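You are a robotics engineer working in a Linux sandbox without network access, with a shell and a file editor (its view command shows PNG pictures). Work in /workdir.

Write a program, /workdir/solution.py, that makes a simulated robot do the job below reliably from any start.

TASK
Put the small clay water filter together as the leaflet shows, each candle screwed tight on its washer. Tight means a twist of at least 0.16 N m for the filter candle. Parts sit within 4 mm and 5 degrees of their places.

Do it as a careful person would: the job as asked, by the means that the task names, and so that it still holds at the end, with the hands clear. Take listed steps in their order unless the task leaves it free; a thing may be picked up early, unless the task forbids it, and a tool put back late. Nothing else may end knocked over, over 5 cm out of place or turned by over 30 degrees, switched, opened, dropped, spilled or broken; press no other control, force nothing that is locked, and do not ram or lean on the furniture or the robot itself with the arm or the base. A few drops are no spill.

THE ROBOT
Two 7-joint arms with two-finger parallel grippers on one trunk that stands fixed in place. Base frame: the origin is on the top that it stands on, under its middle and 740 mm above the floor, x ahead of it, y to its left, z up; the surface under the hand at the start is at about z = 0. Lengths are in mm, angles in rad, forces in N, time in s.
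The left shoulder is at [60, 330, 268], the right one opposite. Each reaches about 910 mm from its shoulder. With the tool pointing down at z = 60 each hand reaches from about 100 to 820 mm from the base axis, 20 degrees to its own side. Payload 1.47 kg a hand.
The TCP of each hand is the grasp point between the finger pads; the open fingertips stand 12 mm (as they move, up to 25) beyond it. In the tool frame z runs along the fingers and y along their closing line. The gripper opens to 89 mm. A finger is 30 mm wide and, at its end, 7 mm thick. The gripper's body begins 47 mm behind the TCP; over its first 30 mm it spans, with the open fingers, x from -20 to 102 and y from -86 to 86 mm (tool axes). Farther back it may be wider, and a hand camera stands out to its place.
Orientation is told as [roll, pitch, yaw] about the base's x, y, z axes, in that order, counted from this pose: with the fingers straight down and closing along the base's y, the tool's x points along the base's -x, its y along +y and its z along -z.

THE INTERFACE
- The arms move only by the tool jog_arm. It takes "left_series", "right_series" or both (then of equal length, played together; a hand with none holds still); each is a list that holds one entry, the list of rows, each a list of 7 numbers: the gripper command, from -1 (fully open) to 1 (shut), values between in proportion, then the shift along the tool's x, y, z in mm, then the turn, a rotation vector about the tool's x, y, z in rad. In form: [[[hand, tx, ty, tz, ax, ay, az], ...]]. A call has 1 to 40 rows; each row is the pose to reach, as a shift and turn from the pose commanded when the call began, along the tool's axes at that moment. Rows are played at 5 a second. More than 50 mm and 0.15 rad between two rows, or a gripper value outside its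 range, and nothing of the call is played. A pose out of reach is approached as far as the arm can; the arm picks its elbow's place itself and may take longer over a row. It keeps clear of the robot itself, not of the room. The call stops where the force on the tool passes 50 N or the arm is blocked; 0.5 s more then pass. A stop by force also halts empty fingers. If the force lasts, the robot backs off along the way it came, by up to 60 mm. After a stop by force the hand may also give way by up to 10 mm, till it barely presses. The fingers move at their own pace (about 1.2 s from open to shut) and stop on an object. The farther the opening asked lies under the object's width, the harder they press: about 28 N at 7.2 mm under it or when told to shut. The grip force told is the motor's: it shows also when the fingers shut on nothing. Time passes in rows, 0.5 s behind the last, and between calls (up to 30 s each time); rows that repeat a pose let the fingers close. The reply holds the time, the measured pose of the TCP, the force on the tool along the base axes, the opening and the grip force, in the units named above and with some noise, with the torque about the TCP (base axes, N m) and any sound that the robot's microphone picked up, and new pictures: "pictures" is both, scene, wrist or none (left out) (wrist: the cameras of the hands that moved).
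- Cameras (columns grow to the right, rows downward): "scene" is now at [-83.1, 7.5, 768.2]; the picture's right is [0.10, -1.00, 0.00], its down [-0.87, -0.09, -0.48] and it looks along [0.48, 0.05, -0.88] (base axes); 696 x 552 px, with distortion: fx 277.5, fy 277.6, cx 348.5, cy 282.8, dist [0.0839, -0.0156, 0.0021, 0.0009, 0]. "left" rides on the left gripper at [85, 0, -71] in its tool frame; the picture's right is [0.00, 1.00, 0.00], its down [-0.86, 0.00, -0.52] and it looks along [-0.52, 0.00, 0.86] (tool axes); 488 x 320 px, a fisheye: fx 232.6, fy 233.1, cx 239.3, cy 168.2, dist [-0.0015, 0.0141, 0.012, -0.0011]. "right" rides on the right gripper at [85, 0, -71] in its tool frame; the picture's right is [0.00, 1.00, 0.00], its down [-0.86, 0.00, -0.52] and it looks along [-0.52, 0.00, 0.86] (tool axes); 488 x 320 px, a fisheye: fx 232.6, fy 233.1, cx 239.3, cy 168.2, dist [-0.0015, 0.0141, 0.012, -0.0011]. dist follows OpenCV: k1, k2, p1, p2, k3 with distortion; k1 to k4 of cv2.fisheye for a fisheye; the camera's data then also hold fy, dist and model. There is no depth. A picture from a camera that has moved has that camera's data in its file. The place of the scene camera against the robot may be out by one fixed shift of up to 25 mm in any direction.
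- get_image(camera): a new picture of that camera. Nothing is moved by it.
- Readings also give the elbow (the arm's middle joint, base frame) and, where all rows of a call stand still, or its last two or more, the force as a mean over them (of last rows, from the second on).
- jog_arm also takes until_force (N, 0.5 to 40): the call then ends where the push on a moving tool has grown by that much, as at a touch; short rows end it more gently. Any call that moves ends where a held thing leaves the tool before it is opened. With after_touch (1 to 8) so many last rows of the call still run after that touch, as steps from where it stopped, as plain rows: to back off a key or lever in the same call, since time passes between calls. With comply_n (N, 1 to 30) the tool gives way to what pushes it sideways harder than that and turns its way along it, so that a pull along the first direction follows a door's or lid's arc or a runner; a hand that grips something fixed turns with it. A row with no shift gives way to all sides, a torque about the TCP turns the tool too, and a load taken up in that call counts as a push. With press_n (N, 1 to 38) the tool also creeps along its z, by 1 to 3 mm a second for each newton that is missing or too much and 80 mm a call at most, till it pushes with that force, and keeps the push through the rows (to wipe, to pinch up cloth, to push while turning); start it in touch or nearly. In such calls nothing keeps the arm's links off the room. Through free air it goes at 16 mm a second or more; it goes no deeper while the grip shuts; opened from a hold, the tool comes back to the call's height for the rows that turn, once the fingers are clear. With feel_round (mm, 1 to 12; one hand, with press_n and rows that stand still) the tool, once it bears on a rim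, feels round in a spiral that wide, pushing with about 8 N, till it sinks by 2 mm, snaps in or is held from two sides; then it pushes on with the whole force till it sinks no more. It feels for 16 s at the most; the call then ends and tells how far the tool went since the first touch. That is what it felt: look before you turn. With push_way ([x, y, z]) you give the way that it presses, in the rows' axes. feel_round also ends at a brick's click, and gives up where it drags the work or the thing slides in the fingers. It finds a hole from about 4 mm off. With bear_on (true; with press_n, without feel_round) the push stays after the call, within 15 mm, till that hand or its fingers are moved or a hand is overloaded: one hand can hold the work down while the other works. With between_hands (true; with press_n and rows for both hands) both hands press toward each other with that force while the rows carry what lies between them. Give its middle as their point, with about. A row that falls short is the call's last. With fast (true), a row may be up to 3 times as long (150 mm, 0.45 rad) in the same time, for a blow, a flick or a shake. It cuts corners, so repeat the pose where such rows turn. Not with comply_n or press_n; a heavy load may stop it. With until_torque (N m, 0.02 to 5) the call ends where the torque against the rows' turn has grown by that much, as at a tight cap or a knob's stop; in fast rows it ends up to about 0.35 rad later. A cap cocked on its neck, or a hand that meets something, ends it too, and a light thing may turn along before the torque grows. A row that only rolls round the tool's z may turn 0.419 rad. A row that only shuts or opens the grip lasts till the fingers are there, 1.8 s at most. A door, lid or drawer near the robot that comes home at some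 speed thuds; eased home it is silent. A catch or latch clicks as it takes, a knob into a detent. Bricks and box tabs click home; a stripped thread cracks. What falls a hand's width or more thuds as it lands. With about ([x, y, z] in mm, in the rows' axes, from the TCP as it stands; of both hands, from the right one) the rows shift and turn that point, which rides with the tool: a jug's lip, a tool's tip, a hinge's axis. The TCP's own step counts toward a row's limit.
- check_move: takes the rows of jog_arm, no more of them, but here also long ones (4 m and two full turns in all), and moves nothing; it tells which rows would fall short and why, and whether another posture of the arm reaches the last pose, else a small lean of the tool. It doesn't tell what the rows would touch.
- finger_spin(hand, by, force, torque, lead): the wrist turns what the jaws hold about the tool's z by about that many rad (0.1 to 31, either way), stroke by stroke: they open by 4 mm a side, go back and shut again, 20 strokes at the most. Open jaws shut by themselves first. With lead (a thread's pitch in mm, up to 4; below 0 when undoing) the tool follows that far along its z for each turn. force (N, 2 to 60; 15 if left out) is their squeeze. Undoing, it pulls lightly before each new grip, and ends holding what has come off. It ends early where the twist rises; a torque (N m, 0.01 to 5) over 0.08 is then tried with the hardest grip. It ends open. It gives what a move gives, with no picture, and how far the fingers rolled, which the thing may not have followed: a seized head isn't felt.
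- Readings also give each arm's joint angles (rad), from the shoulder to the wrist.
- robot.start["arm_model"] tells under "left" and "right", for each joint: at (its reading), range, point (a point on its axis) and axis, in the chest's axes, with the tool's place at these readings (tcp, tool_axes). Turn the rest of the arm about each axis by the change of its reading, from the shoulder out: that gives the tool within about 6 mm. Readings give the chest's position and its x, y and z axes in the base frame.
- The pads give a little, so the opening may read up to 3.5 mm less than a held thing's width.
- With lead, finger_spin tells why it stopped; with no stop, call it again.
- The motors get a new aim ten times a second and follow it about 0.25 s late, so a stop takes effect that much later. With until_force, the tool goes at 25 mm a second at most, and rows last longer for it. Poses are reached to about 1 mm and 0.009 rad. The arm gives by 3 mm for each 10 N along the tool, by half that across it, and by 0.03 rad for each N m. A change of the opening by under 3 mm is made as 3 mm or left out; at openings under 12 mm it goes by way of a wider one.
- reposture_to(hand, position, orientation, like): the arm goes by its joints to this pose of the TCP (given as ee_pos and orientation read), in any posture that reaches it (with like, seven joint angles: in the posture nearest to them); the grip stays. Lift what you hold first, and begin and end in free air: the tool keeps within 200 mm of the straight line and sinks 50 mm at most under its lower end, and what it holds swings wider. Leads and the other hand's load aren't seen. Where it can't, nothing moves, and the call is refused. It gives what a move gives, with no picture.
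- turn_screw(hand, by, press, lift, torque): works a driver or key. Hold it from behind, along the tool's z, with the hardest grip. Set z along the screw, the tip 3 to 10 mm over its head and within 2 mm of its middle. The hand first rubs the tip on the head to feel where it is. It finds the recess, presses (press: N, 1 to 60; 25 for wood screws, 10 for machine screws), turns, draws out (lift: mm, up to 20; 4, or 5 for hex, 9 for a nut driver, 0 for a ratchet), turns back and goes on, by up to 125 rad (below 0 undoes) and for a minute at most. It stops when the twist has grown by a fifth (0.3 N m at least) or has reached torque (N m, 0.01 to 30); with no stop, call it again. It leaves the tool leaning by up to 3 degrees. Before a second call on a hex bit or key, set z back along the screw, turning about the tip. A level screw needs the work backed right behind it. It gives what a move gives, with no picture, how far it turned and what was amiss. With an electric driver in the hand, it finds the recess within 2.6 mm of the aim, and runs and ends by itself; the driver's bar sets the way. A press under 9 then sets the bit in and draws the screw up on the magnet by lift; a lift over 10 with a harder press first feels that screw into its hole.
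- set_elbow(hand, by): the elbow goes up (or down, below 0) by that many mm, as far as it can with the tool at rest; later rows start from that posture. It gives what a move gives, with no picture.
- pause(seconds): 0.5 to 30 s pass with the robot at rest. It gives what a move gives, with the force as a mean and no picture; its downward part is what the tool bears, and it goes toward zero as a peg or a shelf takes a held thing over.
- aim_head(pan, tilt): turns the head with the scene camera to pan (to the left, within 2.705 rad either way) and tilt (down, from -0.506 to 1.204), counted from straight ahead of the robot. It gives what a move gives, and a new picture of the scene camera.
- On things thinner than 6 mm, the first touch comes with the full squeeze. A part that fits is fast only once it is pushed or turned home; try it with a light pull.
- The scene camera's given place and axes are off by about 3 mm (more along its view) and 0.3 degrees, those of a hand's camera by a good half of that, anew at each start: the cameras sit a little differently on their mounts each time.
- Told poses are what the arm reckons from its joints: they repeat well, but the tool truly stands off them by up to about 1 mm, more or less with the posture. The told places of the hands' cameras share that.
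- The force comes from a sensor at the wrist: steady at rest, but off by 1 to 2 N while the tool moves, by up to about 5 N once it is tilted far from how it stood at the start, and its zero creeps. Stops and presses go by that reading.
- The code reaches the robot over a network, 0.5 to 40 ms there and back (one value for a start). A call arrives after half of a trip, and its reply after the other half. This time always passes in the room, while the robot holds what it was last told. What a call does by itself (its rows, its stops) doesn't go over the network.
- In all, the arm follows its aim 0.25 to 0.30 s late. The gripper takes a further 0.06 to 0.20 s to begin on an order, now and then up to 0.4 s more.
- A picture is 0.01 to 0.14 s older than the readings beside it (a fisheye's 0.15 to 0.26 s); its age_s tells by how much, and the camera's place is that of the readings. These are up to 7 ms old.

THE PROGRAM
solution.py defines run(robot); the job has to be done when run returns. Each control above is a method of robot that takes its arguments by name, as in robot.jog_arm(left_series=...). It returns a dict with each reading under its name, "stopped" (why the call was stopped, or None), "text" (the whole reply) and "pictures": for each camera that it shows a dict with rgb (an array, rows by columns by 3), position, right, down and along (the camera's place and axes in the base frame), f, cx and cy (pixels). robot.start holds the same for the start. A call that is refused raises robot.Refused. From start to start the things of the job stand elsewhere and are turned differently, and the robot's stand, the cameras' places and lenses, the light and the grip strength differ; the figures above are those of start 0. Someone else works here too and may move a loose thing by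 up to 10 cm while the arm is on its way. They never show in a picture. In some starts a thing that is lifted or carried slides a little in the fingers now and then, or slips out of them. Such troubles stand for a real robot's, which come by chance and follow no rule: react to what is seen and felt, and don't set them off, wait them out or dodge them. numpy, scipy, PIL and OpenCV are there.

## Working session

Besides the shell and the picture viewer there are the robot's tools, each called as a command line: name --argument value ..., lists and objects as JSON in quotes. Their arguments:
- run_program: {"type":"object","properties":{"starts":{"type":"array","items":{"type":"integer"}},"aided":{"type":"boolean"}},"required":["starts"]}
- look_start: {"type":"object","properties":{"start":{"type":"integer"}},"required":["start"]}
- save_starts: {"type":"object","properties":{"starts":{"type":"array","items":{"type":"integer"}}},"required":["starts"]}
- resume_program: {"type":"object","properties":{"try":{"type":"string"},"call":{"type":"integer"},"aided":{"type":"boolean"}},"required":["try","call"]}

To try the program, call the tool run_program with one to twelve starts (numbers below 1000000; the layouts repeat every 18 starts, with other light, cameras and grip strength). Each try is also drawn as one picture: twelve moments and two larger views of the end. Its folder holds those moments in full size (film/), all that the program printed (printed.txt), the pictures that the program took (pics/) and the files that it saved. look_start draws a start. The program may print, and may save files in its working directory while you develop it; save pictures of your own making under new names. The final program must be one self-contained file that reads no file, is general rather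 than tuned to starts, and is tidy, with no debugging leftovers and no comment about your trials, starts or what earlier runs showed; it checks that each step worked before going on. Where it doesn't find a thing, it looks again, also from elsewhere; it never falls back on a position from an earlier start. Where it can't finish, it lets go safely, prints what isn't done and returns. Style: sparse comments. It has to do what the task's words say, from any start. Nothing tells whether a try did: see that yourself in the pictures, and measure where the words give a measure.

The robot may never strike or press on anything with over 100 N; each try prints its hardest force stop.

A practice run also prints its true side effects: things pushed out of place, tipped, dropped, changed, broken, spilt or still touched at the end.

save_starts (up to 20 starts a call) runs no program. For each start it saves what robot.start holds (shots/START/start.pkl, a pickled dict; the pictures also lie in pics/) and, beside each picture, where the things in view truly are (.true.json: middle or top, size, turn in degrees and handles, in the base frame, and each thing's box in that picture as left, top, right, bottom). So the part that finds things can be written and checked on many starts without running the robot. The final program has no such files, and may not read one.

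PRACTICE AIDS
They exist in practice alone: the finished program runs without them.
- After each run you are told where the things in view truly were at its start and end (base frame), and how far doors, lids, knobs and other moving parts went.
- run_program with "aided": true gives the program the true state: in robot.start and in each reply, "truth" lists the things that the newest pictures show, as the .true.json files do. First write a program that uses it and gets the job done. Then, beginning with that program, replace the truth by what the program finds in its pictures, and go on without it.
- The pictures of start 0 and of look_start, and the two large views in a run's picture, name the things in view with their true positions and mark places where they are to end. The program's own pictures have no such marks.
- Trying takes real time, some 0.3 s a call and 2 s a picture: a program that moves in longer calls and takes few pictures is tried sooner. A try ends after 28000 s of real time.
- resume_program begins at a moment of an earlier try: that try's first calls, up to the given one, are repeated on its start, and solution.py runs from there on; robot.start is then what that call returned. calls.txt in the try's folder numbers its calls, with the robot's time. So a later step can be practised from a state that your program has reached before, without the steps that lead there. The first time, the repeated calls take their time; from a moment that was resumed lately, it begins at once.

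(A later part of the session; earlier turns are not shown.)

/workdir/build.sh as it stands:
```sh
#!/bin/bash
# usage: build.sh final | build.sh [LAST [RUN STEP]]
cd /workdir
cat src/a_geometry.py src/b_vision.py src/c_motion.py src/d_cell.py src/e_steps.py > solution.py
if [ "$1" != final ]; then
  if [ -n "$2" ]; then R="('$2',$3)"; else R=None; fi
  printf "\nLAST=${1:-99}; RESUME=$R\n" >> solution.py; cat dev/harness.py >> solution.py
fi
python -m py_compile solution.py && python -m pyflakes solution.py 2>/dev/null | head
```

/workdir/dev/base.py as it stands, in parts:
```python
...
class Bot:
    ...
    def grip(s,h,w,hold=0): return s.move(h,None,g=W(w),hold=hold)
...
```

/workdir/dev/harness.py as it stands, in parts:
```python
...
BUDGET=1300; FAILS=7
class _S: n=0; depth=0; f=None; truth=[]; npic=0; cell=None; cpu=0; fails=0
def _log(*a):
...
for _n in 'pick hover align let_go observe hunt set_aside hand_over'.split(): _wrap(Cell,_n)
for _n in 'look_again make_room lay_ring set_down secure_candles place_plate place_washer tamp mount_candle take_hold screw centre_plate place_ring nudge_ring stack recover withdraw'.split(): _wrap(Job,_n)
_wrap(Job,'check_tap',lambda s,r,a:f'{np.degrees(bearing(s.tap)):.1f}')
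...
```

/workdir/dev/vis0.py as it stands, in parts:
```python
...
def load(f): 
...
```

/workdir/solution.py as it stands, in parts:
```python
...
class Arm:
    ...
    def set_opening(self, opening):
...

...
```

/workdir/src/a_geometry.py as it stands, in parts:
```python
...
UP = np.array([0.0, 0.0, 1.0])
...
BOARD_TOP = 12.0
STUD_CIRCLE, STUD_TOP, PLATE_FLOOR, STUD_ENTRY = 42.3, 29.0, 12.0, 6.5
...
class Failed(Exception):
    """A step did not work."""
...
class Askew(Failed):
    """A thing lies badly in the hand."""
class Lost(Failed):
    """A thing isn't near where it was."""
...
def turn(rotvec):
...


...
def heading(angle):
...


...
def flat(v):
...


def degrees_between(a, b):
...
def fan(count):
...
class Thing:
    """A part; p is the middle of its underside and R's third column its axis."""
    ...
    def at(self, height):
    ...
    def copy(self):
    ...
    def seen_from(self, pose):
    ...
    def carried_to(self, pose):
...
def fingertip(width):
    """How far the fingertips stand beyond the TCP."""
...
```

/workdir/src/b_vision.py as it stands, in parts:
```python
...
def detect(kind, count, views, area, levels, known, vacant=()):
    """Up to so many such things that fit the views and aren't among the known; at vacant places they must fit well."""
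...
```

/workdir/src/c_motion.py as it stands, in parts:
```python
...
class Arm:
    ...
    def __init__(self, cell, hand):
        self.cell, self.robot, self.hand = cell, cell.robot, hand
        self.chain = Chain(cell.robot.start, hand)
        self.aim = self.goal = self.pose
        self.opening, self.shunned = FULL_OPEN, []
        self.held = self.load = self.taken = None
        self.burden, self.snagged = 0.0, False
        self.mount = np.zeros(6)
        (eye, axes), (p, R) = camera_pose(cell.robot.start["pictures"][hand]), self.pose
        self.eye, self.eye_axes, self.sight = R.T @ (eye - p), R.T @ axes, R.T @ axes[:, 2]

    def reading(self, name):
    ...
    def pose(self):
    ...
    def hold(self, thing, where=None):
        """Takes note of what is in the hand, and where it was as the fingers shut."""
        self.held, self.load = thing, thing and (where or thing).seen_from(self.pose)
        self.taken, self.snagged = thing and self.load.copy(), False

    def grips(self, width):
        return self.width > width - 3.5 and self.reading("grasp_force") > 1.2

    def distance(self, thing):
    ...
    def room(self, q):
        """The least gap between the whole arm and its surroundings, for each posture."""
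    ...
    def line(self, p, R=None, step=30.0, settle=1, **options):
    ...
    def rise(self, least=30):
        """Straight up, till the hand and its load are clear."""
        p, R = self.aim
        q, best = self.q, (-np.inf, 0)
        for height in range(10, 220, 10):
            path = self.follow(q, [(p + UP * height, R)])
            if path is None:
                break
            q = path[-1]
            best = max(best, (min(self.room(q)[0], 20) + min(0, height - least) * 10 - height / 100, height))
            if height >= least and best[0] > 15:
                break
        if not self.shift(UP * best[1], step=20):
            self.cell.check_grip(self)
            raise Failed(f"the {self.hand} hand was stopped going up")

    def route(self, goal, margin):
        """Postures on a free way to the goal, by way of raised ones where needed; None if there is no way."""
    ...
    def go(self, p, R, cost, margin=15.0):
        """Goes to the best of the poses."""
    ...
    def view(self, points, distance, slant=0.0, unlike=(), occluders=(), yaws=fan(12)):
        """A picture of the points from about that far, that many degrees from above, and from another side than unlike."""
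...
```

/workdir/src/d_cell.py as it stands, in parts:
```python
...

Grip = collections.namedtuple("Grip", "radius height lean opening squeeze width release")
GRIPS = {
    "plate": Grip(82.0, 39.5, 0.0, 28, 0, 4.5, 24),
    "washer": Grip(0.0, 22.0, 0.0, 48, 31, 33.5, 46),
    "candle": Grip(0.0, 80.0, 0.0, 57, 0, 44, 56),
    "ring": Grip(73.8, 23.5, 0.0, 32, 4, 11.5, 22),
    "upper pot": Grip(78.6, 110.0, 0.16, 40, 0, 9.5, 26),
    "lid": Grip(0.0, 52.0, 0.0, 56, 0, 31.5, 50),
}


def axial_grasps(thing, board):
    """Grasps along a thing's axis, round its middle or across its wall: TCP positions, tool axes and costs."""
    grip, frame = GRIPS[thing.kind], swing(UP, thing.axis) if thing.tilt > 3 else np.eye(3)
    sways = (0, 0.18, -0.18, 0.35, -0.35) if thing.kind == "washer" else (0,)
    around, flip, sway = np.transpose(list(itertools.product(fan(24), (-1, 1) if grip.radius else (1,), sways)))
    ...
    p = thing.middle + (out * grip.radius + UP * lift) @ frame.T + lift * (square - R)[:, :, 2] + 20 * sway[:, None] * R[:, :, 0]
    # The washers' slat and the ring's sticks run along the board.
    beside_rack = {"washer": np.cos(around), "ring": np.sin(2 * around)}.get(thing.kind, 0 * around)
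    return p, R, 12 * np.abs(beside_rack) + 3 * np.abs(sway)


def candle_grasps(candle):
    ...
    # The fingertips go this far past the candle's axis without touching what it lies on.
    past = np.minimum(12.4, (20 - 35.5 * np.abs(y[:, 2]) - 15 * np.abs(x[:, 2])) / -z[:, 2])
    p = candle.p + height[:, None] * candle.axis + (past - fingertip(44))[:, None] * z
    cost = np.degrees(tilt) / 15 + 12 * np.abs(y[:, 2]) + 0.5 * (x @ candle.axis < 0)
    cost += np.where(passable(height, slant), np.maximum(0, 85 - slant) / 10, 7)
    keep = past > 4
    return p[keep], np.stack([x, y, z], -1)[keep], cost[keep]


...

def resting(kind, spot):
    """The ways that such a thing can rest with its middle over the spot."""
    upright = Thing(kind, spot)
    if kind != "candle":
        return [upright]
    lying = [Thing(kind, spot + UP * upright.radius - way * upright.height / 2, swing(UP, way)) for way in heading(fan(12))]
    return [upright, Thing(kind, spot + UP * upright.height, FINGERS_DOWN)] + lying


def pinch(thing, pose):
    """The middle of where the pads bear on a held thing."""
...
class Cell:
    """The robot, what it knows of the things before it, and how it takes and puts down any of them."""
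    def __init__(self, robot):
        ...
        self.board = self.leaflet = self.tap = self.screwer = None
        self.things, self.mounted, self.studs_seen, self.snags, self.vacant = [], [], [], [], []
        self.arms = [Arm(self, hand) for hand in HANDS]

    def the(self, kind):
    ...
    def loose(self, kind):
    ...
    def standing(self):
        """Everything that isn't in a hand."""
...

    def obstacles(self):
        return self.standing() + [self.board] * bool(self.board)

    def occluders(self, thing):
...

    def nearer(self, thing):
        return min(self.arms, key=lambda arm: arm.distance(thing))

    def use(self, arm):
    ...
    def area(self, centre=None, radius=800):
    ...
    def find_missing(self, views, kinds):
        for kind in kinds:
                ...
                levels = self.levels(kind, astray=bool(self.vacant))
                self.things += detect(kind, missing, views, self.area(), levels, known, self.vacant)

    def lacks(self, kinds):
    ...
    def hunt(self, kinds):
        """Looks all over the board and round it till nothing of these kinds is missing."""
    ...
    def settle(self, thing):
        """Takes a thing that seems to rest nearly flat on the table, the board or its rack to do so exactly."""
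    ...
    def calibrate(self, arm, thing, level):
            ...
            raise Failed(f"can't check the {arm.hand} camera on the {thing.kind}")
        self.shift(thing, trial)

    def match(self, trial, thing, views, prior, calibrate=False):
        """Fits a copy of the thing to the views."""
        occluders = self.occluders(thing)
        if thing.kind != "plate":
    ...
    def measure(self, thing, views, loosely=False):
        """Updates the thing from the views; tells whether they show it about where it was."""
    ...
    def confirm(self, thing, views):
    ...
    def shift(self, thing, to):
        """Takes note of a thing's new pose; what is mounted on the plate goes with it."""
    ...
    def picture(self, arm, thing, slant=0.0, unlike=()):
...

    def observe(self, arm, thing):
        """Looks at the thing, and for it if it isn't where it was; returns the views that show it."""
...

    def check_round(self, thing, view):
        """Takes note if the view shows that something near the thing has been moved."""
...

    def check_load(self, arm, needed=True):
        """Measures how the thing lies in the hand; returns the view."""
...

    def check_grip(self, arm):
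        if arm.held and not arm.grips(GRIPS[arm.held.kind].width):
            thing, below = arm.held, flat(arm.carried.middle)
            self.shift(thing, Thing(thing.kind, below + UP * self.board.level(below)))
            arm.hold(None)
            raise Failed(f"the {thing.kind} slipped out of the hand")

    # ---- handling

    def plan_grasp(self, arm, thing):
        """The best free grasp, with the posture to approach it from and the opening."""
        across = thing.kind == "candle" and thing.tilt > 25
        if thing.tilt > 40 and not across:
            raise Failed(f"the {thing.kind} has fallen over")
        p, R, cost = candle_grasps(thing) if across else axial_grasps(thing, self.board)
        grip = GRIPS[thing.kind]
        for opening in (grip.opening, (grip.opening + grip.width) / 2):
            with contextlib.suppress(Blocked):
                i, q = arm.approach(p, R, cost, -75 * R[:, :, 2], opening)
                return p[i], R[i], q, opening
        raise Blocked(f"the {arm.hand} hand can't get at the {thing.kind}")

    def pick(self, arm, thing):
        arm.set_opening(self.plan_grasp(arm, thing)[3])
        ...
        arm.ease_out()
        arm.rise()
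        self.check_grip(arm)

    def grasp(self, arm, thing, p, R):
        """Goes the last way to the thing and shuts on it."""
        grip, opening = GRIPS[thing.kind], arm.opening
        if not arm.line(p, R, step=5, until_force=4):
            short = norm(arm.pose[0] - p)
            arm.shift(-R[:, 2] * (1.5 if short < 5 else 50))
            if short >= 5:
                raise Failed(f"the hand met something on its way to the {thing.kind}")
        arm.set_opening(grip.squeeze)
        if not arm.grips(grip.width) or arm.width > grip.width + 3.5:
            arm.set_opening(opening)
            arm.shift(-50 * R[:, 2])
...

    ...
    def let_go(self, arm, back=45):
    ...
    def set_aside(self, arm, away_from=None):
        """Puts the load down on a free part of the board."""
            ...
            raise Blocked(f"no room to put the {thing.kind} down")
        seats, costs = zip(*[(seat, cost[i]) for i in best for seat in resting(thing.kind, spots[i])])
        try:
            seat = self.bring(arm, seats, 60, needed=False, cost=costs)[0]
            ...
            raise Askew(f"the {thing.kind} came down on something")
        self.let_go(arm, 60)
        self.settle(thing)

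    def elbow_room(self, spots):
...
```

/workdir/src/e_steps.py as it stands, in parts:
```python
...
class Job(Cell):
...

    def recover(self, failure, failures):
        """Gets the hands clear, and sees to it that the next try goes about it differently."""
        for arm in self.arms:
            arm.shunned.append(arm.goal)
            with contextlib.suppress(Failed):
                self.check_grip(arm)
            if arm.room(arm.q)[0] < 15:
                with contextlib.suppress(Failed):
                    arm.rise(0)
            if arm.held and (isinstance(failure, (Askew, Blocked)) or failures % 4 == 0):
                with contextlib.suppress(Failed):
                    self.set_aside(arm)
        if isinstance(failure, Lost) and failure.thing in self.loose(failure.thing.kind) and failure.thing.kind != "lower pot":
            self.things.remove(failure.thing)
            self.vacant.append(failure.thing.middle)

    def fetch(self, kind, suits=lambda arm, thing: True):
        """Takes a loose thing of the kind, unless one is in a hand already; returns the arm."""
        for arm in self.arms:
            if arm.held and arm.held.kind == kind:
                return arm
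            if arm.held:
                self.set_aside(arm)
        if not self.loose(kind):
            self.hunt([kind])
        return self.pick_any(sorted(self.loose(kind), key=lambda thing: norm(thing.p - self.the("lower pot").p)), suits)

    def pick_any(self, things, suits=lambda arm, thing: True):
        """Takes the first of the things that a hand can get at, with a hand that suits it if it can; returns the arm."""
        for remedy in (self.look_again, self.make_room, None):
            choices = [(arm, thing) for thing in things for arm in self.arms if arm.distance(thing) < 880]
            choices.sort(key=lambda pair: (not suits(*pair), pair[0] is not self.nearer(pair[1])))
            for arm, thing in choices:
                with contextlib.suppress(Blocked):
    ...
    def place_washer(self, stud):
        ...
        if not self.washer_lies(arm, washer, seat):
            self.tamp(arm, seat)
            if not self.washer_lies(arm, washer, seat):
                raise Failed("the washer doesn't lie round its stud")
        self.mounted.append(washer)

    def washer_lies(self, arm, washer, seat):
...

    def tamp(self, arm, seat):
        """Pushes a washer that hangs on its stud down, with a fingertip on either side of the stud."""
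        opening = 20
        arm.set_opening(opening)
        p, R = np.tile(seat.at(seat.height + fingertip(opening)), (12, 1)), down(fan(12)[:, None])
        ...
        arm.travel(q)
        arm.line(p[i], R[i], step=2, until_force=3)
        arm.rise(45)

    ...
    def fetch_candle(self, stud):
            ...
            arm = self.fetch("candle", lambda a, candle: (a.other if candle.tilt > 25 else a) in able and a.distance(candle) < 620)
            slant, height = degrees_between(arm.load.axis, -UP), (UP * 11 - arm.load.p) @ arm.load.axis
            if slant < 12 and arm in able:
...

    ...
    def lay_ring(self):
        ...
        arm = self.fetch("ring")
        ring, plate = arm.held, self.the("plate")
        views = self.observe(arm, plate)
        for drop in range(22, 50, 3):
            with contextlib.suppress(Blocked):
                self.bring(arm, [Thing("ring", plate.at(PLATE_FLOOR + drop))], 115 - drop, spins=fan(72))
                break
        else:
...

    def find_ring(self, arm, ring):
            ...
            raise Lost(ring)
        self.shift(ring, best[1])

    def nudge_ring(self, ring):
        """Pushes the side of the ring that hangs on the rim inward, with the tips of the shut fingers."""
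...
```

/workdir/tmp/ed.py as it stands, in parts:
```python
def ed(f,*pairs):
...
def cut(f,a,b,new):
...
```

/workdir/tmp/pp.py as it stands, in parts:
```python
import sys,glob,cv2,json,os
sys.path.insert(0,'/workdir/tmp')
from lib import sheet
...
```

View /workdir/shots/14/pics/000_scene.png

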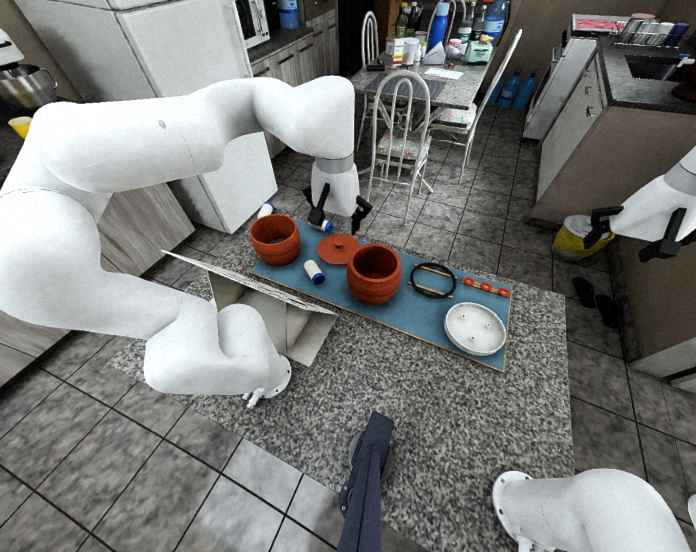

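```bash
cd /workdir && cp -r src src_bak_046 && cat tmp/ed.py && cat > tmp/e47.py <<'E'
import sys; sys.path.insert(0,'/workdir/tmp')
from ed import *
C='/workdir/src/c_motion.py'; D='/workdir/src/d_cell.py'; S='/workdir/src/e_steps.py'
ed(C,
'''        self.burden, self.snagged = 0.0, False
''','''        self.burden, self.snagged, self.shut_to = 0.0, False, 0.0
''',
'''        self.taken, self.snagged = thing and self.load.copy(), False

    def grips(self, width):
        return self.width > width - 3.5 and self.reading("grasp_force") > 1.2
''','''        self.taken, self.snagged, self.shut_to = thing and self.load.copy(), False, self.width

    def grips(self, least):
        return self.width > least and self.reading("grasp_force") > 1.2
''',
'''            self.cell.check_grip(self)
            raise Failed(f"the {self.hand} arm was stopped on its way")
''','''            self.cell.check_grip(self)
            raise Failed(f"the {self.hand} arm was stopped on its way")
        self.cell.check_hang(self)
''')
ed(D,
'''Grip = collections.namedtuple("Grip", "radius height lean opening squeeze width release")
GRIPS = {
    "plate": Grip(82.0, 39.5, 0.0, 28, 0, 4.5, 24),
    "washer": Grip(0.0, 22.0, 0.0, 48, 31, 33.5, 46),
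    "candle": Grip(0.0, 80.0, 0.0, 57, 0, 44, 56),
    "ring": Grip(73.8, 23.5, 0.0, 32, 4, 11.5, 22),
    "upper pot": Grip(78.6, 110.0, 0.16, 40, 0, 9.5, 26),
    "lid": Grip(0.0, 52.0, 0.0, 56, 0, 31.5, 50),
}
''','''# Where the TCP goes on the thing; then openings: going in, asked for, expected, least while it is held, letting go.
Grip = collections.namedtuple("Grip", "radius height lean opening squeeze width least release")
GRIPS = {
    "plate": Grip(82.0, 39.5, 0.0, 28, 0, 4.5, 1, 24),
    "washer": Grip(0.0, 22.0, 0.0, 48, 31, 33.5, 30, 46),
    "candle": Grip(0.0, 80.0, 0.0, 57, 0, 44, 40.5, 56),
    "ring": Grip(73.8, 20.5, 0.0, 32, 4, 11.5, 4.5, 22),
    "upper pot": Grip(78.6, 110.0, 0.16, 40, 0, 9.5, 6, 26),
    "lid": Grip(0.0, 52.0, 0.0, 56, 0, 31.5, 28, 50),
}
CANDLE_BITE = 17.0
''',
'''    # The washers' slat and the ring's sticks run along the board.
''','''    p[:, 2] = np.maximum(p[:, 2], board.level(thing.middle) + fingertip(grip.width) - 2.3)
    # The washers' slat and the ring's sticks run along the board.
''',
'''    past = np.minimum(12.4, (20 - 35.5 * np.abs(y[:, 2]) - 15 * np.abs(x[:, 2])) / -z[:, 2])
''','''    past = np.minimum(CANDLE_BITE, (21.5 - 32 * np.abs(y[:, 2]) - 14 * np.abs(x[:, 2])) / -z[:, 2])
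''',
'''    cost = np.degrees(tilt) / 15 + 12 * np.abs(y[:, 2]) + 0.5 * (x @ candle.axis < 0)
''','''    cost = np.degrees(tilt) / 15 + 12 * np.abs(y[:, 2]) + 0.5 * (x @ candle.axis < 0) + (CANDLE_BITE - past) / 3
''',
'''    keep = past > 4
''','''    keep = past > 6
''',
'''def resting(kind, spot):
    """The ways that such a thing can rest with its middle over the spot."""
    upright = Thing(kind, spot)
    if kind != "candle":
        return [upright]
''','''def resting(kind, spot, lean=0.0):
    """The ways that such a thing can rest with its middle over the spot; with a lean, on its edge before it falls flat."""
    upright = Thing(kind, spot)
    if kind != "candle" and lean > 0:
        return [Thing(kind, spot + UP * upright.radius * np.sin(lean), turn(way * lean)) for way in heading(fan(8))]
    if kind != "candle":
        return [upright]
''',
'''        self.things, self.mounted, self.studs_seen, self.snags, self.vacant = [], [], [], [], []
''','''        self.things, self.mounted, self.studs_seen, self.snags, self.vacant = [], [], [], [], []
        self.disturbed = set()
''',
'''    def obstacles(self):
        return self.standing() + [self.board] * bool(self.board)
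''','''    def strays(self):
        """The loose things that have been touched or moved since they were last seen from two sides."""
        return [t for t in self.standing() if t in self.disturbed and t not in self.mounted]

    def obstacles(self):
        return self.standing() + [self.board] * bool(self.board)
''',
'''                self.things += detect(kind, missing, views, self.area(), levels, known, self.vacant)
''','''                found = detect(kind, missing, views, self.area(), levels, known, self.vacant)
                self.things += found
                self.disturbed.update(found if self.vacant else ())
''',
'''        self.shift(thing, trial)
        return True
''','''        self.shift(thing, trial)
        if loosely and len(views) > 1:
            self.disturbed.discard(thing)
        return True
''')
cut(D,'''    def observe(self, arm, thing):''','''    def check_round(''','''    def close_up(self, arm, thing):
        """Views that show the thing about where it was, or None; it takes two to tell the height of a stray."""
        if thing not in self.strays():
            views = [self.picture(arm, thing)]
            return views if self.confirm(thing, views) else None
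        views = [self.picture(arm, thing, 20)]
        views.append(self.picture(arm, thing, 20, views))
        if not self.measure(thing, views, loosely=True):
            return None
        self.settle(thing)
        return views

    def observe(self, arm, thing):
        """Looks at the thing, and for it if it isn't where it was; returns the views that show it."""
        views = self.close_up(arm, thing)
        if views:
            return views
        self.disturbed.add(thing)
        wide = [arm.view(thing.middle + 90 * heading(fan(6)), 340)]
        wide.append(arm.view(thing.middle + 90 * heading(fan(6)), 340, 20, wide))
        levels = self.levels(thing.kind, astray=True)
        for found in detect(thing.kind, 1, wide, self.area(thing.middle, 220), levels, self.occluders(thing)):
            self.shift(thing, found)
            views = self.close_up(arm, thing)
        if not views:
            raise Lost(thing)
        return views

''')
cut(D,'''    def check_grip(self, arm):''','''    # ---- handling''','''    def check_grip(self, arm):
        if not arm.held or arm.grips(GRIPS[arm.held.kind].least):
            return
        thing, last, plate = arm.held, arm.carried, self.the("plate")
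        in_plate = self.mounted and norm(flat(last.middle - plate.p)) < plate.radius
        below = flat(last.middle) + UP * (plate.at(PLATE_FLOOR)[2] if in_plate else self.board.level(last.middle))
        self.shift(thing, max(resting(thing.kind, below), key=lambda rest: rest.axis @ last.axis))
        arm.hold(None)
        raise Failed(f"the {thing.kind} slipped out of the hand")

    def check_hang(self, arm):
        """Checks the grip on the way; a ring that droops rolls between the pads, which changes their opening."""
        self.check_grip(arm)
        if not arm.held or arm.held.kind != "ring" or -1.5 < arm.width - arm.shut_to < 0.5:
            return
        pivot = pinch(arm.held, (np.zeros(3), np.eye(3)))
        level = arm.taken.seen_from((pivot, np.eye(3)))
        droop = np.interp(arm.width, [5, 9.8, 12.4], [1.57, 1.05, 0.5]) - np.radians(degrees_between(level.axis, -UP))
        arm.load = arm.taken = level.carried_to((pivot, turn([droop * np.sign(level.p[1]), 0, 0])))
        arm.shut_to = arm.width
        raise Askew("the ring droops in the fingers")

''')
ed(D,
'''        grip, opening = GRIPS[thing.kind], arm.opening
        if not arm.line(p, R, step=5, until_force=4):
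''','''        grip, opening = GRIPS[thing.kind], arm.opening
        self.disturbed.add(thing)
        arrived = arm.line(p, R, step=5, until_force=4)
        if arrived and norm(p - arm.pose[0]) > 1.5:
            arrived = arm.shift(p - arm.pose[0], step=2, until_force=4)
        if not arrived:
''',
'''        if not arm.grips(grip.width) or arm.width > grip.width + 3.5:
''','''        if not arm.grips(grip.width - 3.5) or arm.width > grip.width + 3.5:
''',
'''        arm.rise()
        self.check_grip(arm)
''','''        arm.rise()
        self.check_hang(arm)
''',
'''        seats, costs = zip(*[(seat, cost[i]) for i in best for seat in resting(thing.kind, spots[i])])
''','''        lean = np.radians(degrees_between(arm.load.axis, -UP) - 35)
        seats, costs = zip(*[(seat, cost[i]) for i in best for seat in resting(thing.kind, spots[i], lean)])
''',
'''        self.let_go(arm, 60)
        self.settle(thing)
''','''        self.let_go(arm, 60)
        self.shift(thing, seat if lean <= 0 or thing.kind == "candle" else Thing(thing.kind, flat(seat.p) + UP * BOARD_TOP))
''')
cut(S,'''    def recover(self, failure, failures):''','''    def fetch(self''','''    def recover(self, failure, failures):
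        """Gets the hands clear, finds what has strayed, and sees to it that the next try goes about it differently."""
        for arm in self.arms:
            arm.shunned.append(arm.goal)
            with contextlib.suppress(Failed):
                self.check_grip(arm)
            with contextlib.suppress(Failed):
                if arm.held and isinstance(failure, Askew):
                    arm.rise(70)
                elif arm.room(arm.q)[0] < 15:
                    arm.rise(0)
            if arm.held and (isinstance(failure, (Askew, Blocked)) or failures % 4 == 0):
                with contextlib.suppress(Failed):
                    self.set_aside(arm)
        if isinstance(failure, Lost):
            self.search(failure.thing)
        for thing in self.strays():
            try:
                self.observe(self.use(self.nearer(thing)), thing)
            except Lost:
                self.search(thing)
            except Failed:
                continue

    def search(self, thing):
        """Forgets where a loose thing was, and looks for it everywhere."""
        if thing in self.loose(thing.kind) and thing.kind != "lower pot":
            self.things.remove(thing)
            self.vacant.append(thing.middle)
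            with contextlib.suppress(Failed):
                self.hunt([thing.kind])

''')
ed(S,
'''            self.tamp(arm, seat)
            if not self.washer_lies(arm, washer, seat):
''','''            self.tamp(arm, washer, seat)
            if not self.washer_lies(arm, washer, seat):
''',
'''    def tamp(self, arm, seat):
        """Pushes a washer that hangs on its stud down, with a fingertip on either side of the stud."""
        opening = 20
''','''    def tamp(self, arm, washer, seat):
        """Pushes a washer that hangs on its stud down, with a fingertip on either side of the stud."""
        if norm(flat(washer.middle - seat.p)) > 10:
            raise Failed("the washer has fallen beside its stud")
        opening = 20
        self.shift(washer, seat)
        self.disturbed.add(washer)
''',
'''        arm.line(p[i], R[i], step=2, until_force=3)
''','''        arm.line(p[i], R[i], step=2, until_force=6)
''',
'''(UP * 11 - arm.load.p) @ arm.load.axis''','''(UP * (fingertip(44) - CANDLE_BITE) - arm.load.p) @ arm.load.axis''',
'''        ring, plate = arm.held, self.the("plate")
        views = self.observe(arm, plate)
''','''        ring, plate = arm.held, self.the("plate")
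        views = self.observe(arm, plate)
        self.check_load(arm, needed=False)
        if degrees_between(arm.load.axis, -UP) > 8:
            raise Askew("the ring droops in the fingers")
''',
'''        self.shift(ring, best[1])
''','''        self.shift(ring, best[1])
        self.disturbed.discard(ring)
''')
E
python tmp/e47.py && ./build.sh && grep -h "check_load" runs/04[46]*/log.txt | grep -i "axis" | awk '{print}' | head -3; grep -h -A12 "> lay_ring" runs/044_start22*/log.txt | head -5; for r in runs/04[46]*; do awk '/> lay_ring/{f=1} /> stack/{f=0} f&&/= check_load/' $r/log.txt | sed -E 's/ +/ /g' | cut -c1-120; done | head -50
```

```text
def ed(f,*pairs):
    p='/workdir/'+f; s=open(p).read()
    for a,b in zip(pairs[::2],pairs[1::2]):
        assert s.count(a)==1,(f,s.count(a),a)
        s=s.replace(a,b)
    open(p,'w').write(s)
def cut(f,a,b,new):
    p='/workdir/'+f; s=open(p).read(); i=s.index(a); j=s.index(b,i) if b else len(s)
    open(p,'w').write(s[:i]+new+s[j:])
 483  > lay_ring
 483   > pick R <ring [ 324.9 -135.3   21.2] tilt 0.0>
 483    = approach [377.3 -83.3  42.5] z[  0.   0. -10.] x[ 7.  -7.1  0. ] cost 0.0 q[ 0.7 -0.1  0.   2.5  0.   0.7  1.5]
 484      . jog r t863 [395.8  95.  320.5] w 32.4 g 0.1 F [-0.3 -1.  -0.3] Mz -0.02 q7 0.38   
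 484    > observe R <ring [ 324.9 -135.3   21.2] tilt 0.0>
 467 = check_load q0.95/0.95 v64 mid [ 0. -73.5 19.6] axis [ 0.2 -0.2 -57.3] err[ 0. -0.3 0.6] tt0 ty15.0
 470 = check_load q0.88/0.88 v65 mid [ 0.1 -73.4 19.6] axis [ 0.4 -0. -57.3] err[ 0.7 -0.9 0.4] tt0 ty15.0
 463 = check_load q0.93/0.93 v64 mid [ 0.2 -73.4 19.4] axis [ 0.5 0.4 -57.3] err[-0.2 0.8 0.3] tt0 ty135.0
 466 = check_load q0.83/0.83 v65 mid [ 0.2 -73. 18.8] axis [ 0.6 0.3 -57.3] err[0.2 0.2 1.2] tt1 ty135.0
 553 = check_load q0.94/0.94 v84 mid [ 0.4 -73.3 20.5] axis [ 0.2 -0.1 -57.3] err[ 0.1 -0.6 -0. ] tt0 ty61.0
 556 = check_load q0.88/0.88 v85 mid [ 0.5 -73.1 20.4] axis [ 0.2 0. -57.3] err[-0.1 -1.2 -0.1] tt0 ty61.0
 478 = check_load q0.97/0.97 v67 mid [ 0.1 -73.2 19. ] axis [ 0.3 0.5 -57.3] err[-0.1 -0. 2. ] tt0 ty16.0
 481 = check_load q0.82/0.82 v68 mid [ 0.3 -72.9 19. ] axis [ 0.4 0.6 -57.3] err[-0.5 -0.6 2.4] tt0 ty16.0
 491 = check_load q0.93/0.93 v70 mid [ 0.2 -73.3 19. ] axis [ 0.4 0.4 -57.3] err[ 0.6 -0.4 1.6] tt1 ty135.0
 494 = check_load q0.79/0.79 v71 mid [ 0.3 -72.9 19. ] axis [ 0.4 0.5 -57.3] err[0.5 0.2 1.7] tt0 ty135.0
 502 = check_load q0.93/0.93 v67 mid [ 0.1 -73.2 20.5] axis [ 0.2 0.1 -57.3] err[-0.4 0.2 -0.4] tt0 ty135.0
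 505 = check_load q0.82/0.82 v68 mid [ 0.1 -73.1 20.3] axis [ 0.5 0.2 -57.3] err[-0.2 -0.2 -0.4] tt1 ty135.0
 464 = check_load q0.92/0.92 v64 mid [ -0.1 -73.4 19.8] axis [ 0.6 0.5 -57.3] err[ 0.6 -0.7 0.2] tt0 ty135.0
 467 = check_load q0.81/0.81 v65 mid [ -0. -73.3 19.1] axis [ 1.1 0.2 -57.3] err[-0.1 -0.2 1.5] tt1 ty135.0
 493 = check_load q0.94/0.94 v64 mid [ 0.3 -73.5 19.2] axis [ 0.5 0.3 -57.3] err[-0.4 -0.1 0.2] tt0 ty135.0
 496 = check_load q0.86/0.86 v65 mid [ 0.4 -73.3 19.1] axis [ 0.7 0.4 -57.3] err[0.1 0. 0.9] tt0 ty135.0
 531 = check_load q0.92/0.92 v73 mid [ 0.9 -73.2 22. ] axis [ 0.3 -0.9 -57.3] err[ 0.5 0.3 -0.3] tt1 ty167.0
 535 = check_load q0.76/0.76 v74 mid [ 0.9 -73.1 21.9] axis [ 0.7 -0.6 -57.3] err[-0. 0. -0.3] tt0 ty167.0
 485 = check_load q0.96/0.96 v67 mid [ -0.1 -73.3 19.6] axis [ 0.3 0.1 -57.3] err[-0.3 0.3 0.3] tt0 ty151.0
 488 = check_load q0.88/0.88 v68 mid [ -0.1 -73. 19.4] axis [ 0.4 0.2 -57.3] err[-0.2 -0.7 1.2] tt1 ty151.0
 512 = check_load q0.96/0.96 v70 mid [ 0.2 -73.6 20.2] axis [ 0.2 0. -57.3] err[-0.7 0.9 -0.3] tt0 ty60.0
 515 = check_load q0.87/0.87 v71 mid [ 0.3 -73.4 20. ] axis [ 0.4 0.1 -57.3] err[-0.9 0.1 0.6] tt0 ty60.0
 526 = check_load q0.95/0.95 v69 mid [ -0.1 -73.5 19. ] axis [ 0.2 0.4 -57.3] err[-0.1 0.3 1.2] tt0 ty60.0
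 531 = check_load q0.89/0.89 v70 mid [ -0. -73.1 18.7] axis [ 0.5 0.5 -57.3] err[ 0.3 -0.4 1. ] tt1 ty60.0
 511 = check_load q0.93/0.93 v75 mid [ -0.1 -73.6 19.5] axis [ 0.4 0. -57.3] err[0.1 0.3 0.2] tt0 ty150.0
 514 = check_load q0.88/0.88 v76 mid [ -0.1 -73.4 19.4] axis [ 0.7 0.2 -57.3] err[-0.2 -0.4 0.4] tt0 ty150.0
 553 = check_load q0.94/0.94 v79 mid [-0.1 74.5 19.8] axis [ 0. -0.2 -57.3] err[0.4 0.9 0.3] tt0 ty-30.0
 556 = check_load q0.83/0.83 v80 mid [-0. 74.3 19.6] axis [ 0.4 -0.3 -57.3] err[0.3 1.3 0.2] tt0 ty-30.0
 474 = check_load q0.95/0.95 v69 mid [ 0.4 -73.4 19.5] axis [ 0.6 0.5 -57.3] err[ 0.1 -0.6 0.5] tt0 ty60.0
 480 = check_load q0.88/0.88 v70 mid [ 0.5 -73. 19. ] axis [ 0.7 0.5 -57.3] err[ 0.9 -0.4 1.6] tt1 ty60.0
 488 = check_load q0.92/0.92 v67 mid [ 0.3 -73.5 19.3] axis [ 0.3 0.3 -57.3] err[-0.3 0.1 0.6] tt0 ty135.0
 491 = check_load q0.76/0.76 v68 mid [ 1.3 -73.1 19.8] axis [ 0.5 -0.7 -57.3] err[0.3 0.3 1.3] tt2 ty136.0
 511 = check_load q0.29/0.31 v68 mid [ -0.4 -74. 21.5] axis [ -0.1 0.2 -57.3] err[ 1.7 10.6 -36.6] tt30 ty135.0
 478 = check_load q0.92/0.92 v69 mid [ 0.1 -73.6 19.4] axis [ 0.4 0.1 -57.3] err[-0.3 -0.1 0.7] tt0 ty-105.0
 481 = check_load q0.81/0.81 v70 mid [ 0.2 -73.4 19.1] axis [ 0.6 0.1 -57.3] err[0.1 0.6 1.5] tt0 ty-105.0
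 497 = check_load q0.97/0.97 v70 mid [ 0. -73.1 20.2] axis [ 0.3 0. -57.3] err[ 0.1 -0.6 0.5] tt0 ty60.0
 500 = check_load q0.89/0.89 v71 mid [ 0.2 -72.8 19.8] axis [ 0.4 0.1 -57.3] err[ 0.1 -0.5 0.4] tt0 ty60.0
 498 = check_load q0.94/0.94 v67 mid [ 0. 73.4 18.5] axis [ 0.4 -0.3 -57.3] err[ 0.3 -0.8 1.4] tt0 ty75.0
 501 = check_load q0.78/0.78 v68 mid [ 0.3 73.1 18.4] axis [ 0.3 -0.2 -57.3] err[ 0.2 -0.6 1.7] tt1 ty75.0
 502 = check_load q0.95/0.95 v69 mid [ -0. -73.6 20.9] axis [ 0.4 -0. -57.3] err[-0.7 1. 0.1] tt0 ty150.0
 505 = check_load q0.89/0.89 v70 mid [ 0. -73.4 20.6] axis [ 0.5 0.1 -57.3] err[-0.1 -0.2 0.2] tt0 ty150.0
 481 = check_load q0.92/0.92 v65 mid [ 0.7 -73.7 18.6] axis [ 0.2 -0.6 -57.3] err[-0. 0.3 -0.4] tt1 ty152.0
 484 = check_load q0.89/0.89 v66 mid [ 0.8 -73.2 17.7] axis [ 0.5 -0.8 -57.3] err[-0.1 -0.8 0.4] tt1 ty152.0Traceback (most recent call last):
  File "/workdir/tmp/e47.py", line 4, in <module>
    ed(C,
    ~~^^^
    '''        self.burden, self.snagged = 0.0, False
    ^^^^^^^^^^^^^^^^^^^^^^^^^^^^^^^^^^^^^^^^^^^^^^^^^
    ...<15 lines>...
            self.cell.check_hang(self)
            ^^^^^^^^^^^^^^^^^^^^^^^^^^
    ''')
    ^^^^
  File "/workdir/tmp/ed.py", line 2, in ed
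    p='/workdir/'+f; s=open(p).read()
                       ~~~~^^^
FileNotFoundError: [Errno 2] No such file or directory: '/workdir//workdir/src/c_motion.py'
```

```bash
cd /workdir && sed -i "s#'/workdir/src/#'src/#g" tmp/e47.py && python - <<'E'
p='/workdir/tmp/e47.py'; s=open(p).read()
s=s.replace("""        views = self.observe(arm, plate)
        self.check_load(arm, needed=False)
        if degrees_between(arm.load.axis, -UP) > 8:
            raise Askew("the ring droops in the fingers")
""","""        if degrees_between(arm.load.axis, -UP) > 8:
            raise Askew("the ring droops in the fingers")
        views = self.observe(arm, plate)
""")
open(p,'w').write(s)
E
python tmp/e47.py && ./build.sh && diff -r src_bak_046 src | grep -c '^[<>]'
```

```text
164
```

```bash
cd /workdir && python - <<'E'
import sys; sys.path.insert(0,'/workdir/tmp')
from ed import *
D='src/d_cell.py'
ed(D,'''        thing, last, plate = arm.held, arm.carried, self.the("plate")
        in_plate = self.mounted and norm(flat(last.middle - plate.p)) < plate.radius
        below = flat(last.middle) + UP * (plate.at(PLATE_FLOOR)[2] if in_plate else self.board.level(last.middle))
        self.shift(thing, max(resting(thing.kind, below), key=lambda rest: rest.axis @ last.axis))
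''','''        thing, last = arm.held, arm.carried
        self.shift(thing, max(resting(thing.kind, self.below(last.middle)), key=lambda rest: rest.axis @ last.axis))
''',
'''    def nearer(self, thing):
''','''    def below(self, point):
        """Where a thing that falls from the point lands."""
        if self.mounted and norm(flat(point - self.the("plate").p)) < self.the("plate").radius:
            return flat(point) + UP * self.the("plate").at(PLATE_FLOOR)[2]
        return flat(point) + UP * self.board.level(point)

    def nearer(self, thing):
''')
ed('build.sh','cat dev/harness.py >> solution.py','cat dev/harness.py >> solution.py; if [ -n "$TWEAK" ]; then cat dev/$TWEAK.py >> solution.py; fi')
ed('dev/harness.py',"for _n in 'look_again make_room","for _n in 'search look_again make_room")
E
cat > dev/t1.py <<'E'

# forced mishaps
FAILS=14; BUDGET=1700
_done=set()
def _once(k):
    if k in _done: return False
    _done.add(k); _log('#### FORCED',k); return True
def _drop(arm):
    o=arm.opening; arm.set_opening(GRIPS[arm.held.kind].release); arm.set_opening(o)
_pick=Cell.pick
def _p(s,arm,thing):
    g=GRIPS['ring']
    if thing.kind=='ring' and _once('shallow ring'): GRIPS['ring']=g._replace(height=25.5)
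    try: _pick(s,arm,thing)
    finally: GRIPS['ring']=g
    if thing.kind in('candle','lid','washer') and _S.step in (3,7,12) and _once('drop '+thing.kind): _drop(arm)
Cell.pick=_p
_bring=Cell.bring
def _b(s,arm,*a,**k):
    r=_bring(s,arm,*a,**k)
    if _S.step==4 and _once('washer over plate'): arm.shift(np.array([3.,2,-15])); _drop(arm)
    return r
Cell.bring=_b
E
TWEAK=t1 ./build.sh
```

```text
(no output)
```

run_program --starts '[313,314,320,302,122,307]' --aided true

```text
start 313: the program ran to its end; ended at 1118 s after 710 calls; force stops 0; side effects: none; picture: runs/047_start313/film.png
truly, at the start (base frame, mm): candle plate middle [117.0, -145.0, 27.0], turned 45.0 degrees; rubber washer middle [197.0, -327.0, 21.0], turned 45.0 degrees; rubber washer middle [236.0, -287.0, 21.0], turned 45.0 degrees; rubber washer middle [276.0, -247.0, 21.0], turned 45.0 degrees; sealing ring middle [325.0, -134.0, 23.0], turned 45.0 degrees; upper clay pot middle [677.0, 377.0, 71.0], turned -138.0 degrees; clay lid middle [587.0, 127.0, 35.0], turned 45.0 degrees; filter candle middle [832.0, 305.0, 22.0], turned -89.0 degrees; filter candle middle [732.0, 202.0, 34.0], turned -132.0 degrees; filter candle middle [505.0, 246.0, 34.0], turned 27.0 degrees; lower clay pot middle [393.0, 59.0, 85.0], turned 45.0 degrees; filter board middle [407.0, 46.0, 10.0], turned 45.0 degrees; filter leaflet middle [411.0, 445.0, 133.0], turned 45.0 degrees
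truly, at the end (base frame, mm): candle plate middle [372.0, 82.0, 164.0], turned -74.0 degrees; upper clay pot middle [371.0, 81.0, 225.0], turned -108.0 degrees; clay lid middle [372.0, 81.0, 299.0], turned -75.0 degrees; filter leaflet middle [411.0, 445.0, 133.0], turned 45.0 degrees
the washer slipped out of the hand; trying again
the washer slipped out of the hand; trying again
the washer doesn't lie round its stud; trying again
the candle slipped out of the hand; trying again
the lid slipped out of the hand; trying again
The filter is put together.

start 314: the program ran to its end; ended at 563 s after 466 calls; force stops 0; side effects: none; picture: runs/047_start314/film.png
truly, at the start (base frame, mm): candle plate middle [435.0, -170.0, 27.0], turned 90.0 degrees; rubber washer middle [620.0, -242.0, 21.0], turned 90.0 degrees; rubber washer middle [620.0, -186.0, 21.0], turned 90.0 degrees; rubber washer middle [620.0, -130.0, 21.0], turned 90.0 degrees; sealing ring middle [575.0, -15.0, 23.0], turned 90.0 degrees; upper clay pot middle [435.0, 510.0, 71.0], turned 90.0 degrees; clay lid middle [575.0, 355.0, 35.0], turned 90.0 degrees; filter candle middle [595.0, 536.0, 34.0], turned 41.0 degrees; filter candle middle [580.0, 721.0, 22.0], turned -40.0 degrees; filter candle middle [306.0, 167.0, 22.0], turned -11.0 degrees; lower clay pot middle [486.0, 170.0, 85.0], turned 90.0 degrees; filter leaflet middle [230.0, 460.0, 133.0], turned 90.0 degrees
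truly, at the end (base frame, mm): candle plate middle [454.0, 170.0, 164.0], turned 124.0 degrees; rubber washer middle [620.0, -242.0, 21.0], turned 90.0 degrees; rubber washer middle [453.0, 212.0, 174.0], turned 104.0 degrees; rubber washer middle [493.0, 152.0, 163.0], turned 135.0 degrees; sealing ring middle [575.0, -15.0, 23.0], turned 90.0 degrees; upper clay pot middle [435.0, 510.0, 71.0], turned 90.0 degrees; clay lid middle [575.0, 355.0, 35.0], turned 90.0 degrees; filter candle middle [594.0, 535.0, 34.0], turned 41.0 degrees; filter candle middle [580.0, 721.0, 22.0], turned -40.0 degrees; filter candle middle [306.0, 167.0, 22.0], turned -11.0 degrees; filter leaflet middle [230.0, 460.0, 133.0], turned 90.0 degrees
the washer slipped out of the hand; trying again
the washer slipped out of the hand; trying again
the washer isn't where it was; trying again
the washer won't stay put; trying again
the washer won't stay put; trying again
the washer won't stay put; trying again
the washer won't stay put; trying again
the washer won't stay put; trying again
the washer won't stay put; trying again
the washer won't stay put; trying again
the grasp missed the washer; trying again
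the washer won't stay put; trying again
Stopped: the washer won't stay put. Not done: washer 2, washer 3, candle 1, candle 2, candle 3, centring the plate, the sealing ring, the upper pot, the lid.

start 320: the program ran to its end; ended at 2140 s after 1700 calls; force stops 0; side effects: filter washer1 on the floor; picture: runs/047_start320/film.png
truly, at the start (base frame, mm): candle plate middle [435.0, -170.0, 27.0], turned 90.0 degrees; rubber washer middle [620.0, -242.0, 21.0], turned 90.0 degrees; rubber washer middle [620.0, -186.0, 21.0], turned 90.0 degrees; rubber washer middle [620.0, -130.0, 21.0], turned 90.0 degrees; sealing ring middle [575.0, -15.0, 23.0], turned 90.0 degrees; upper clay pot middle [474.0, 562.0, 71.0], turned 160.0 degrees; clay lid middle [575.0, 355.0, 35.0], turned 90.0 degrees; filter candle middle [641.0, 742.0, 22.0], turned -74.0 degrees; filter candle middle [660.0, 478.0, 34.0], turned 179.0 degrees; filter candle middle [425.0, 383.0, 34.0], turned 144.0 degrees; lower clay pot middle [486.0, 170.0, 85.0], turned 90.0 degrees; filter leaflet middle [223.0, 445.0, 133.0], turned 89.0 degrees; filter board middle [505.0, 170.0, 10.0], turned 90.0 degrees
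truly, at the end (base frame, mm): candle plate middle [454.0, 169.0, 164.0], turned 125.0 degrees; rubber washer middle [451.0, 211.0, 163.0], turned 90.0 degrees; rubber washer middle [200.0, -1335.0, -738.0], turned 98.0 degrees; rubber washer middle [492.0, 151.0, 163.0], turned -180.0 degrees; sealing ring middle [575.0, -15.0, 23.0], turned 90.0 degrees; upper clay pot middle [474.0, 562.0, 71.0], turned 160.0 degrees; clay lid middle [575.0, 355.0, 35.0], turned 90.0 degrees; filter candle middle [641.0, 742.0, 22.0], turned -74.0 degrees; filter candle middle [406.0, -1.0, 34.0], turned 120.0 degrees; filter candle middle [424.0, 384.0, 34.0], turned 144.0 degrees
the washer slipped out of the hand; trying again
the washer slipped out of the hand; trying again
the washer isn't where it was; trying again
can't find the washer; trying again
can't find the washer; trying again
can't find the washer; trying again
the washer isn't where it was; trying again
the washer isn't where it was; trying again
the washer isn't where it was; trying again
can't find the washer; trying again
can't find the washer; trying again
can't find the washer; trying again
^^^^
RuntimeError: dev budget

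start 302: the program ran to its end; ended at 761 s after 570 calls; force stops 0; side effects: none; picture: runs/047_start302/film.png
truly, at the start (base frame, mm): candle plate middle [435.0, -170.0, 27.0], turned 90.0 degrees; rubber washer middle [620.0, -242.0, 21.0], turned 90.0 degrees; rubber washer middle [620.0, -186.0, 21.0], turned 90.0 degrees; rubber washer middle [620.0, -130.0, 21.0], turned 90.0 degrees; sealing ring middle [575.0, -15.0, 23.0], turned 90.0 degrees; upper clay pot middle [474.0, 562.0, 71.0], turned 160.0 degrees; clay lid middle [575.0, 355.0, 35.0], turned 90.0 degrees; filter candle middle [641.0, 742.0, 22.0], turned -74.0 degrees; filter candle middle [660.0, 478.0, 34.0], turned 179.0 degrees; filter candle middle [425.0, 383.0, 34.0], turned 144.0 degrees; lower clay pot middle [486.0, 170.0, 85.0], turned 90.0 degrees; filter leaflet middle [223.0, 445.0, 133.0], turned 89.0 degrees; filter board middle [505.0, 170.0, 10.0], turned 90.0 degrees
truly, at the end (base frame, mm): candle plate middle [456.0, 172.0, 164.0], turned 122.0 degrees; rubber washer middle [421.0, 150.0, 165.0], turned 92.0 degrees; rubber washer middle [441.0, 124.0, 163.0], turned 170.0 degrees; rubber washer middle [455.0, 214.0, 163.0], turned 102.0 degrees; sealing ring middle [575.0, -15.0, 23.0], turned 90.0 degrees; upper clay pot middle [474.0, 562.0, 71.0], turned 160.0 degrees; clay lid middle [575.0, 355.0, 35.0], turned 90.0 degrees; filter candle middle [641.0, 742.0, 22.0], turned -74.0 degrees; filter candle middle [408.0, -3.0, 34.0], turned 120.0 degrees; filter candle middle [424.0, 384.0, 34.0], turned 144.0 degrees; filter leaflet middle [223.0, 445.0, 133.0], turned 89.0 degrees; lower clay pot middle [486.0, 170.0, 85.0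], turned 90.0 degrees
the washer slipped out of the hand; trying again
the washer slipped out of the hand; trying again
the grasp missed the washer; trying again
the washer doesn't lie round its stud; trying again
the hand met something on its way to the washer; trying again
the hand met something on its way to the washer; trying again
the washer slipped out of the hand; trying again
the hand met something on its way to the washer; trying again
the hand met something on its way to the washer; trying again
the washer slipped out of the hand; trying again
the hand met something on its way to the washer; trying again
the hand met something on its way to the washer; trying again
Stopped: the hand met something on its way to the washer. Not done: washer 2, washer 3, candle 1, candle 2, candle 3, centring the plate, the sealing ring, the upper pot, the lid.

start 122: the program ran to its end; ended at 2098 s after 1700 calls; force stops 0; side effects: none; picture: runs/047_start122/film.png
truly, at the start (base frame, mm): candle plate middle [435.0, -170.0, 27.0], turned 90.0 degrees; rubber washer middle [620.0, -242.0, 21.0], turned 90.0 degrees; rubber washer middle [620.0, -186.0, 21.0], turned 90.0 degrees; rubber washer middle [620.0, -130.0, 21.0], turned 90.0 degrees; sealing ring middle [575.0, -15.0, 23.0], turned 90.0 degrees; upper clay pot middle [474.0, 562.0, 71.0], turned 160.0 degrees; clay lid middle [575.0, 355.0, 35.0], turned 90.0 degrees; filter candle middle [641.0, 742.0, 22.0], turned -74.0 degrees; filter candle middle [660.0, 478.0, 34.0], turned 179.0 degrees; filter candle middle [425.0, 383.0, 34.0], turned 144.0 degrees; lower clay pot middle [486.0, 170.0, 85.0], turned 90.0 degrees; filter leaflet middle [223.0, 445.0, 133.0], turned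 89.0 degrees; filter board middle [505.0, 170.0, 10.0], turned 90.0 degrees
truly, at the end (base frame, mm): candle plate middle [455.0, 168.0, 164.0], turned 123.0 degrees; rubber washer middle [620.0, -242.0, 21.0], turned 90.0 degrees; rubber washer middle [463.0, 217.0, 178.0], turned 120.0 degrees; rubber washer middle [492.0, 149.0, 163.0], turned -179.0 degrees; sealing ring middle [575.0, -15.0, 23.0], turned 90.0 degrees; upper clay pot middle [474.0, 562.0, 71.0], turned 159.0 degrees; clay lid middle [575.0, 355.0, 35.0], turned 90.0 degrees; filter candle middle [641.0, 742.0, 22.0], turned -74.0 degrees; filter candle middle [406.0, -6.0, 34.0], turned 120.0 degrees; filter candle middle [424.0, 384.0, 34.0], turned 144.0 degrees; lower clay pot middle [486.0, 170.0, 85.0], turned 90.0 degrees; filter board middle [505.0, 170.0, 10.0], turned 90.0 degrees; filter leaflet middle [223.0, 445.0, 133.0], turned 89.0 degrees
the washer slipped out of the hand; trying again
the washer slipped out of the hand; trying again
the washer isn't where it was; trying again
the washer isn't where it was; trying again
the washer isn't where it was; trying again
the washer isn't where it was; trying again
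the washer isn't where it was; trying again
the washer isn't where it was; trying again
the washer isn't where it was; trying again
the washer isn't where it was; trying again
the washer isn't where it was; trying again
the washer isn't where it was; trying again
^^^^
RuntimeError: dev budget

start 307: the program ran to its end; ended at 2260 s after 1616 calls; force stops 0; side effects: none; picture: runs/047_start307/film.png
truly, at the start (base frame, mm): candle plate middle [117.0, -145.0, 27.0], turned 45.0 degrees; rubber washer middle [197.0, -327.0, 21.0], turned 45.0 degrees; rubber washer middle [236.0, -287.0, 21.0], turned 45.0 degrees; rubber washer middle [276.0, -247.0, 21.0], turned 45.0 degrees; sealing ring middle [325.0, -134.0, 23.0], turned 45.0 degrees; upper clay pot middle [598.0, 336.0, 71.0], turned 45.0 degrees; clay lid middle [587.0, 127.0, 35.0], turned 45.0 degrees; filter candle middle [740.0, 291.0, 34.0], turned -76.0 degrees; filter candle middle [835.0, 286.0, 22.0], turned 50.0 degrees; filter candle middle [240.0, 22.0, 34.0], turned -107.0 degrees; lower clay pot middle [393.0, 59.0, 85.0], turned 45.0 degrees; filter board middle [407.0, 46.0, 10.0], turned 45.0 degrees; filter leaflet middle [421.0, 469.0, 133.0], turned 45.0 degrees
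truly, at the end (base frame, mm): candle plate middle [372.0, 83.0, 164.0], turned -75.0 degrees; upper clay pot middle [370.0, 83.0, 225.0], turned 60.0 degrees; clay lid middle [371.0, 83.0, 299.0], turned -75.0 degrees; filter leaflet middle [421.0, 469.0, 133.0], turned 45.0 degrees
the washer slipped out of the hand; trying again
the grasp missed the washer; trying again
the washer slipped out of the hand; trying again
the washer isn't where it was; trying again
the washer isn't where it was; trying again
the washer isn't where it was; trying again
the washer isn't where it was; trying again
the washer isn't where it was; trying again
the washer isn't where it was; trying again
the candle slipped out of the hand; trying again
the lid slipped out of the hand; trying again
The filter is put together.
```

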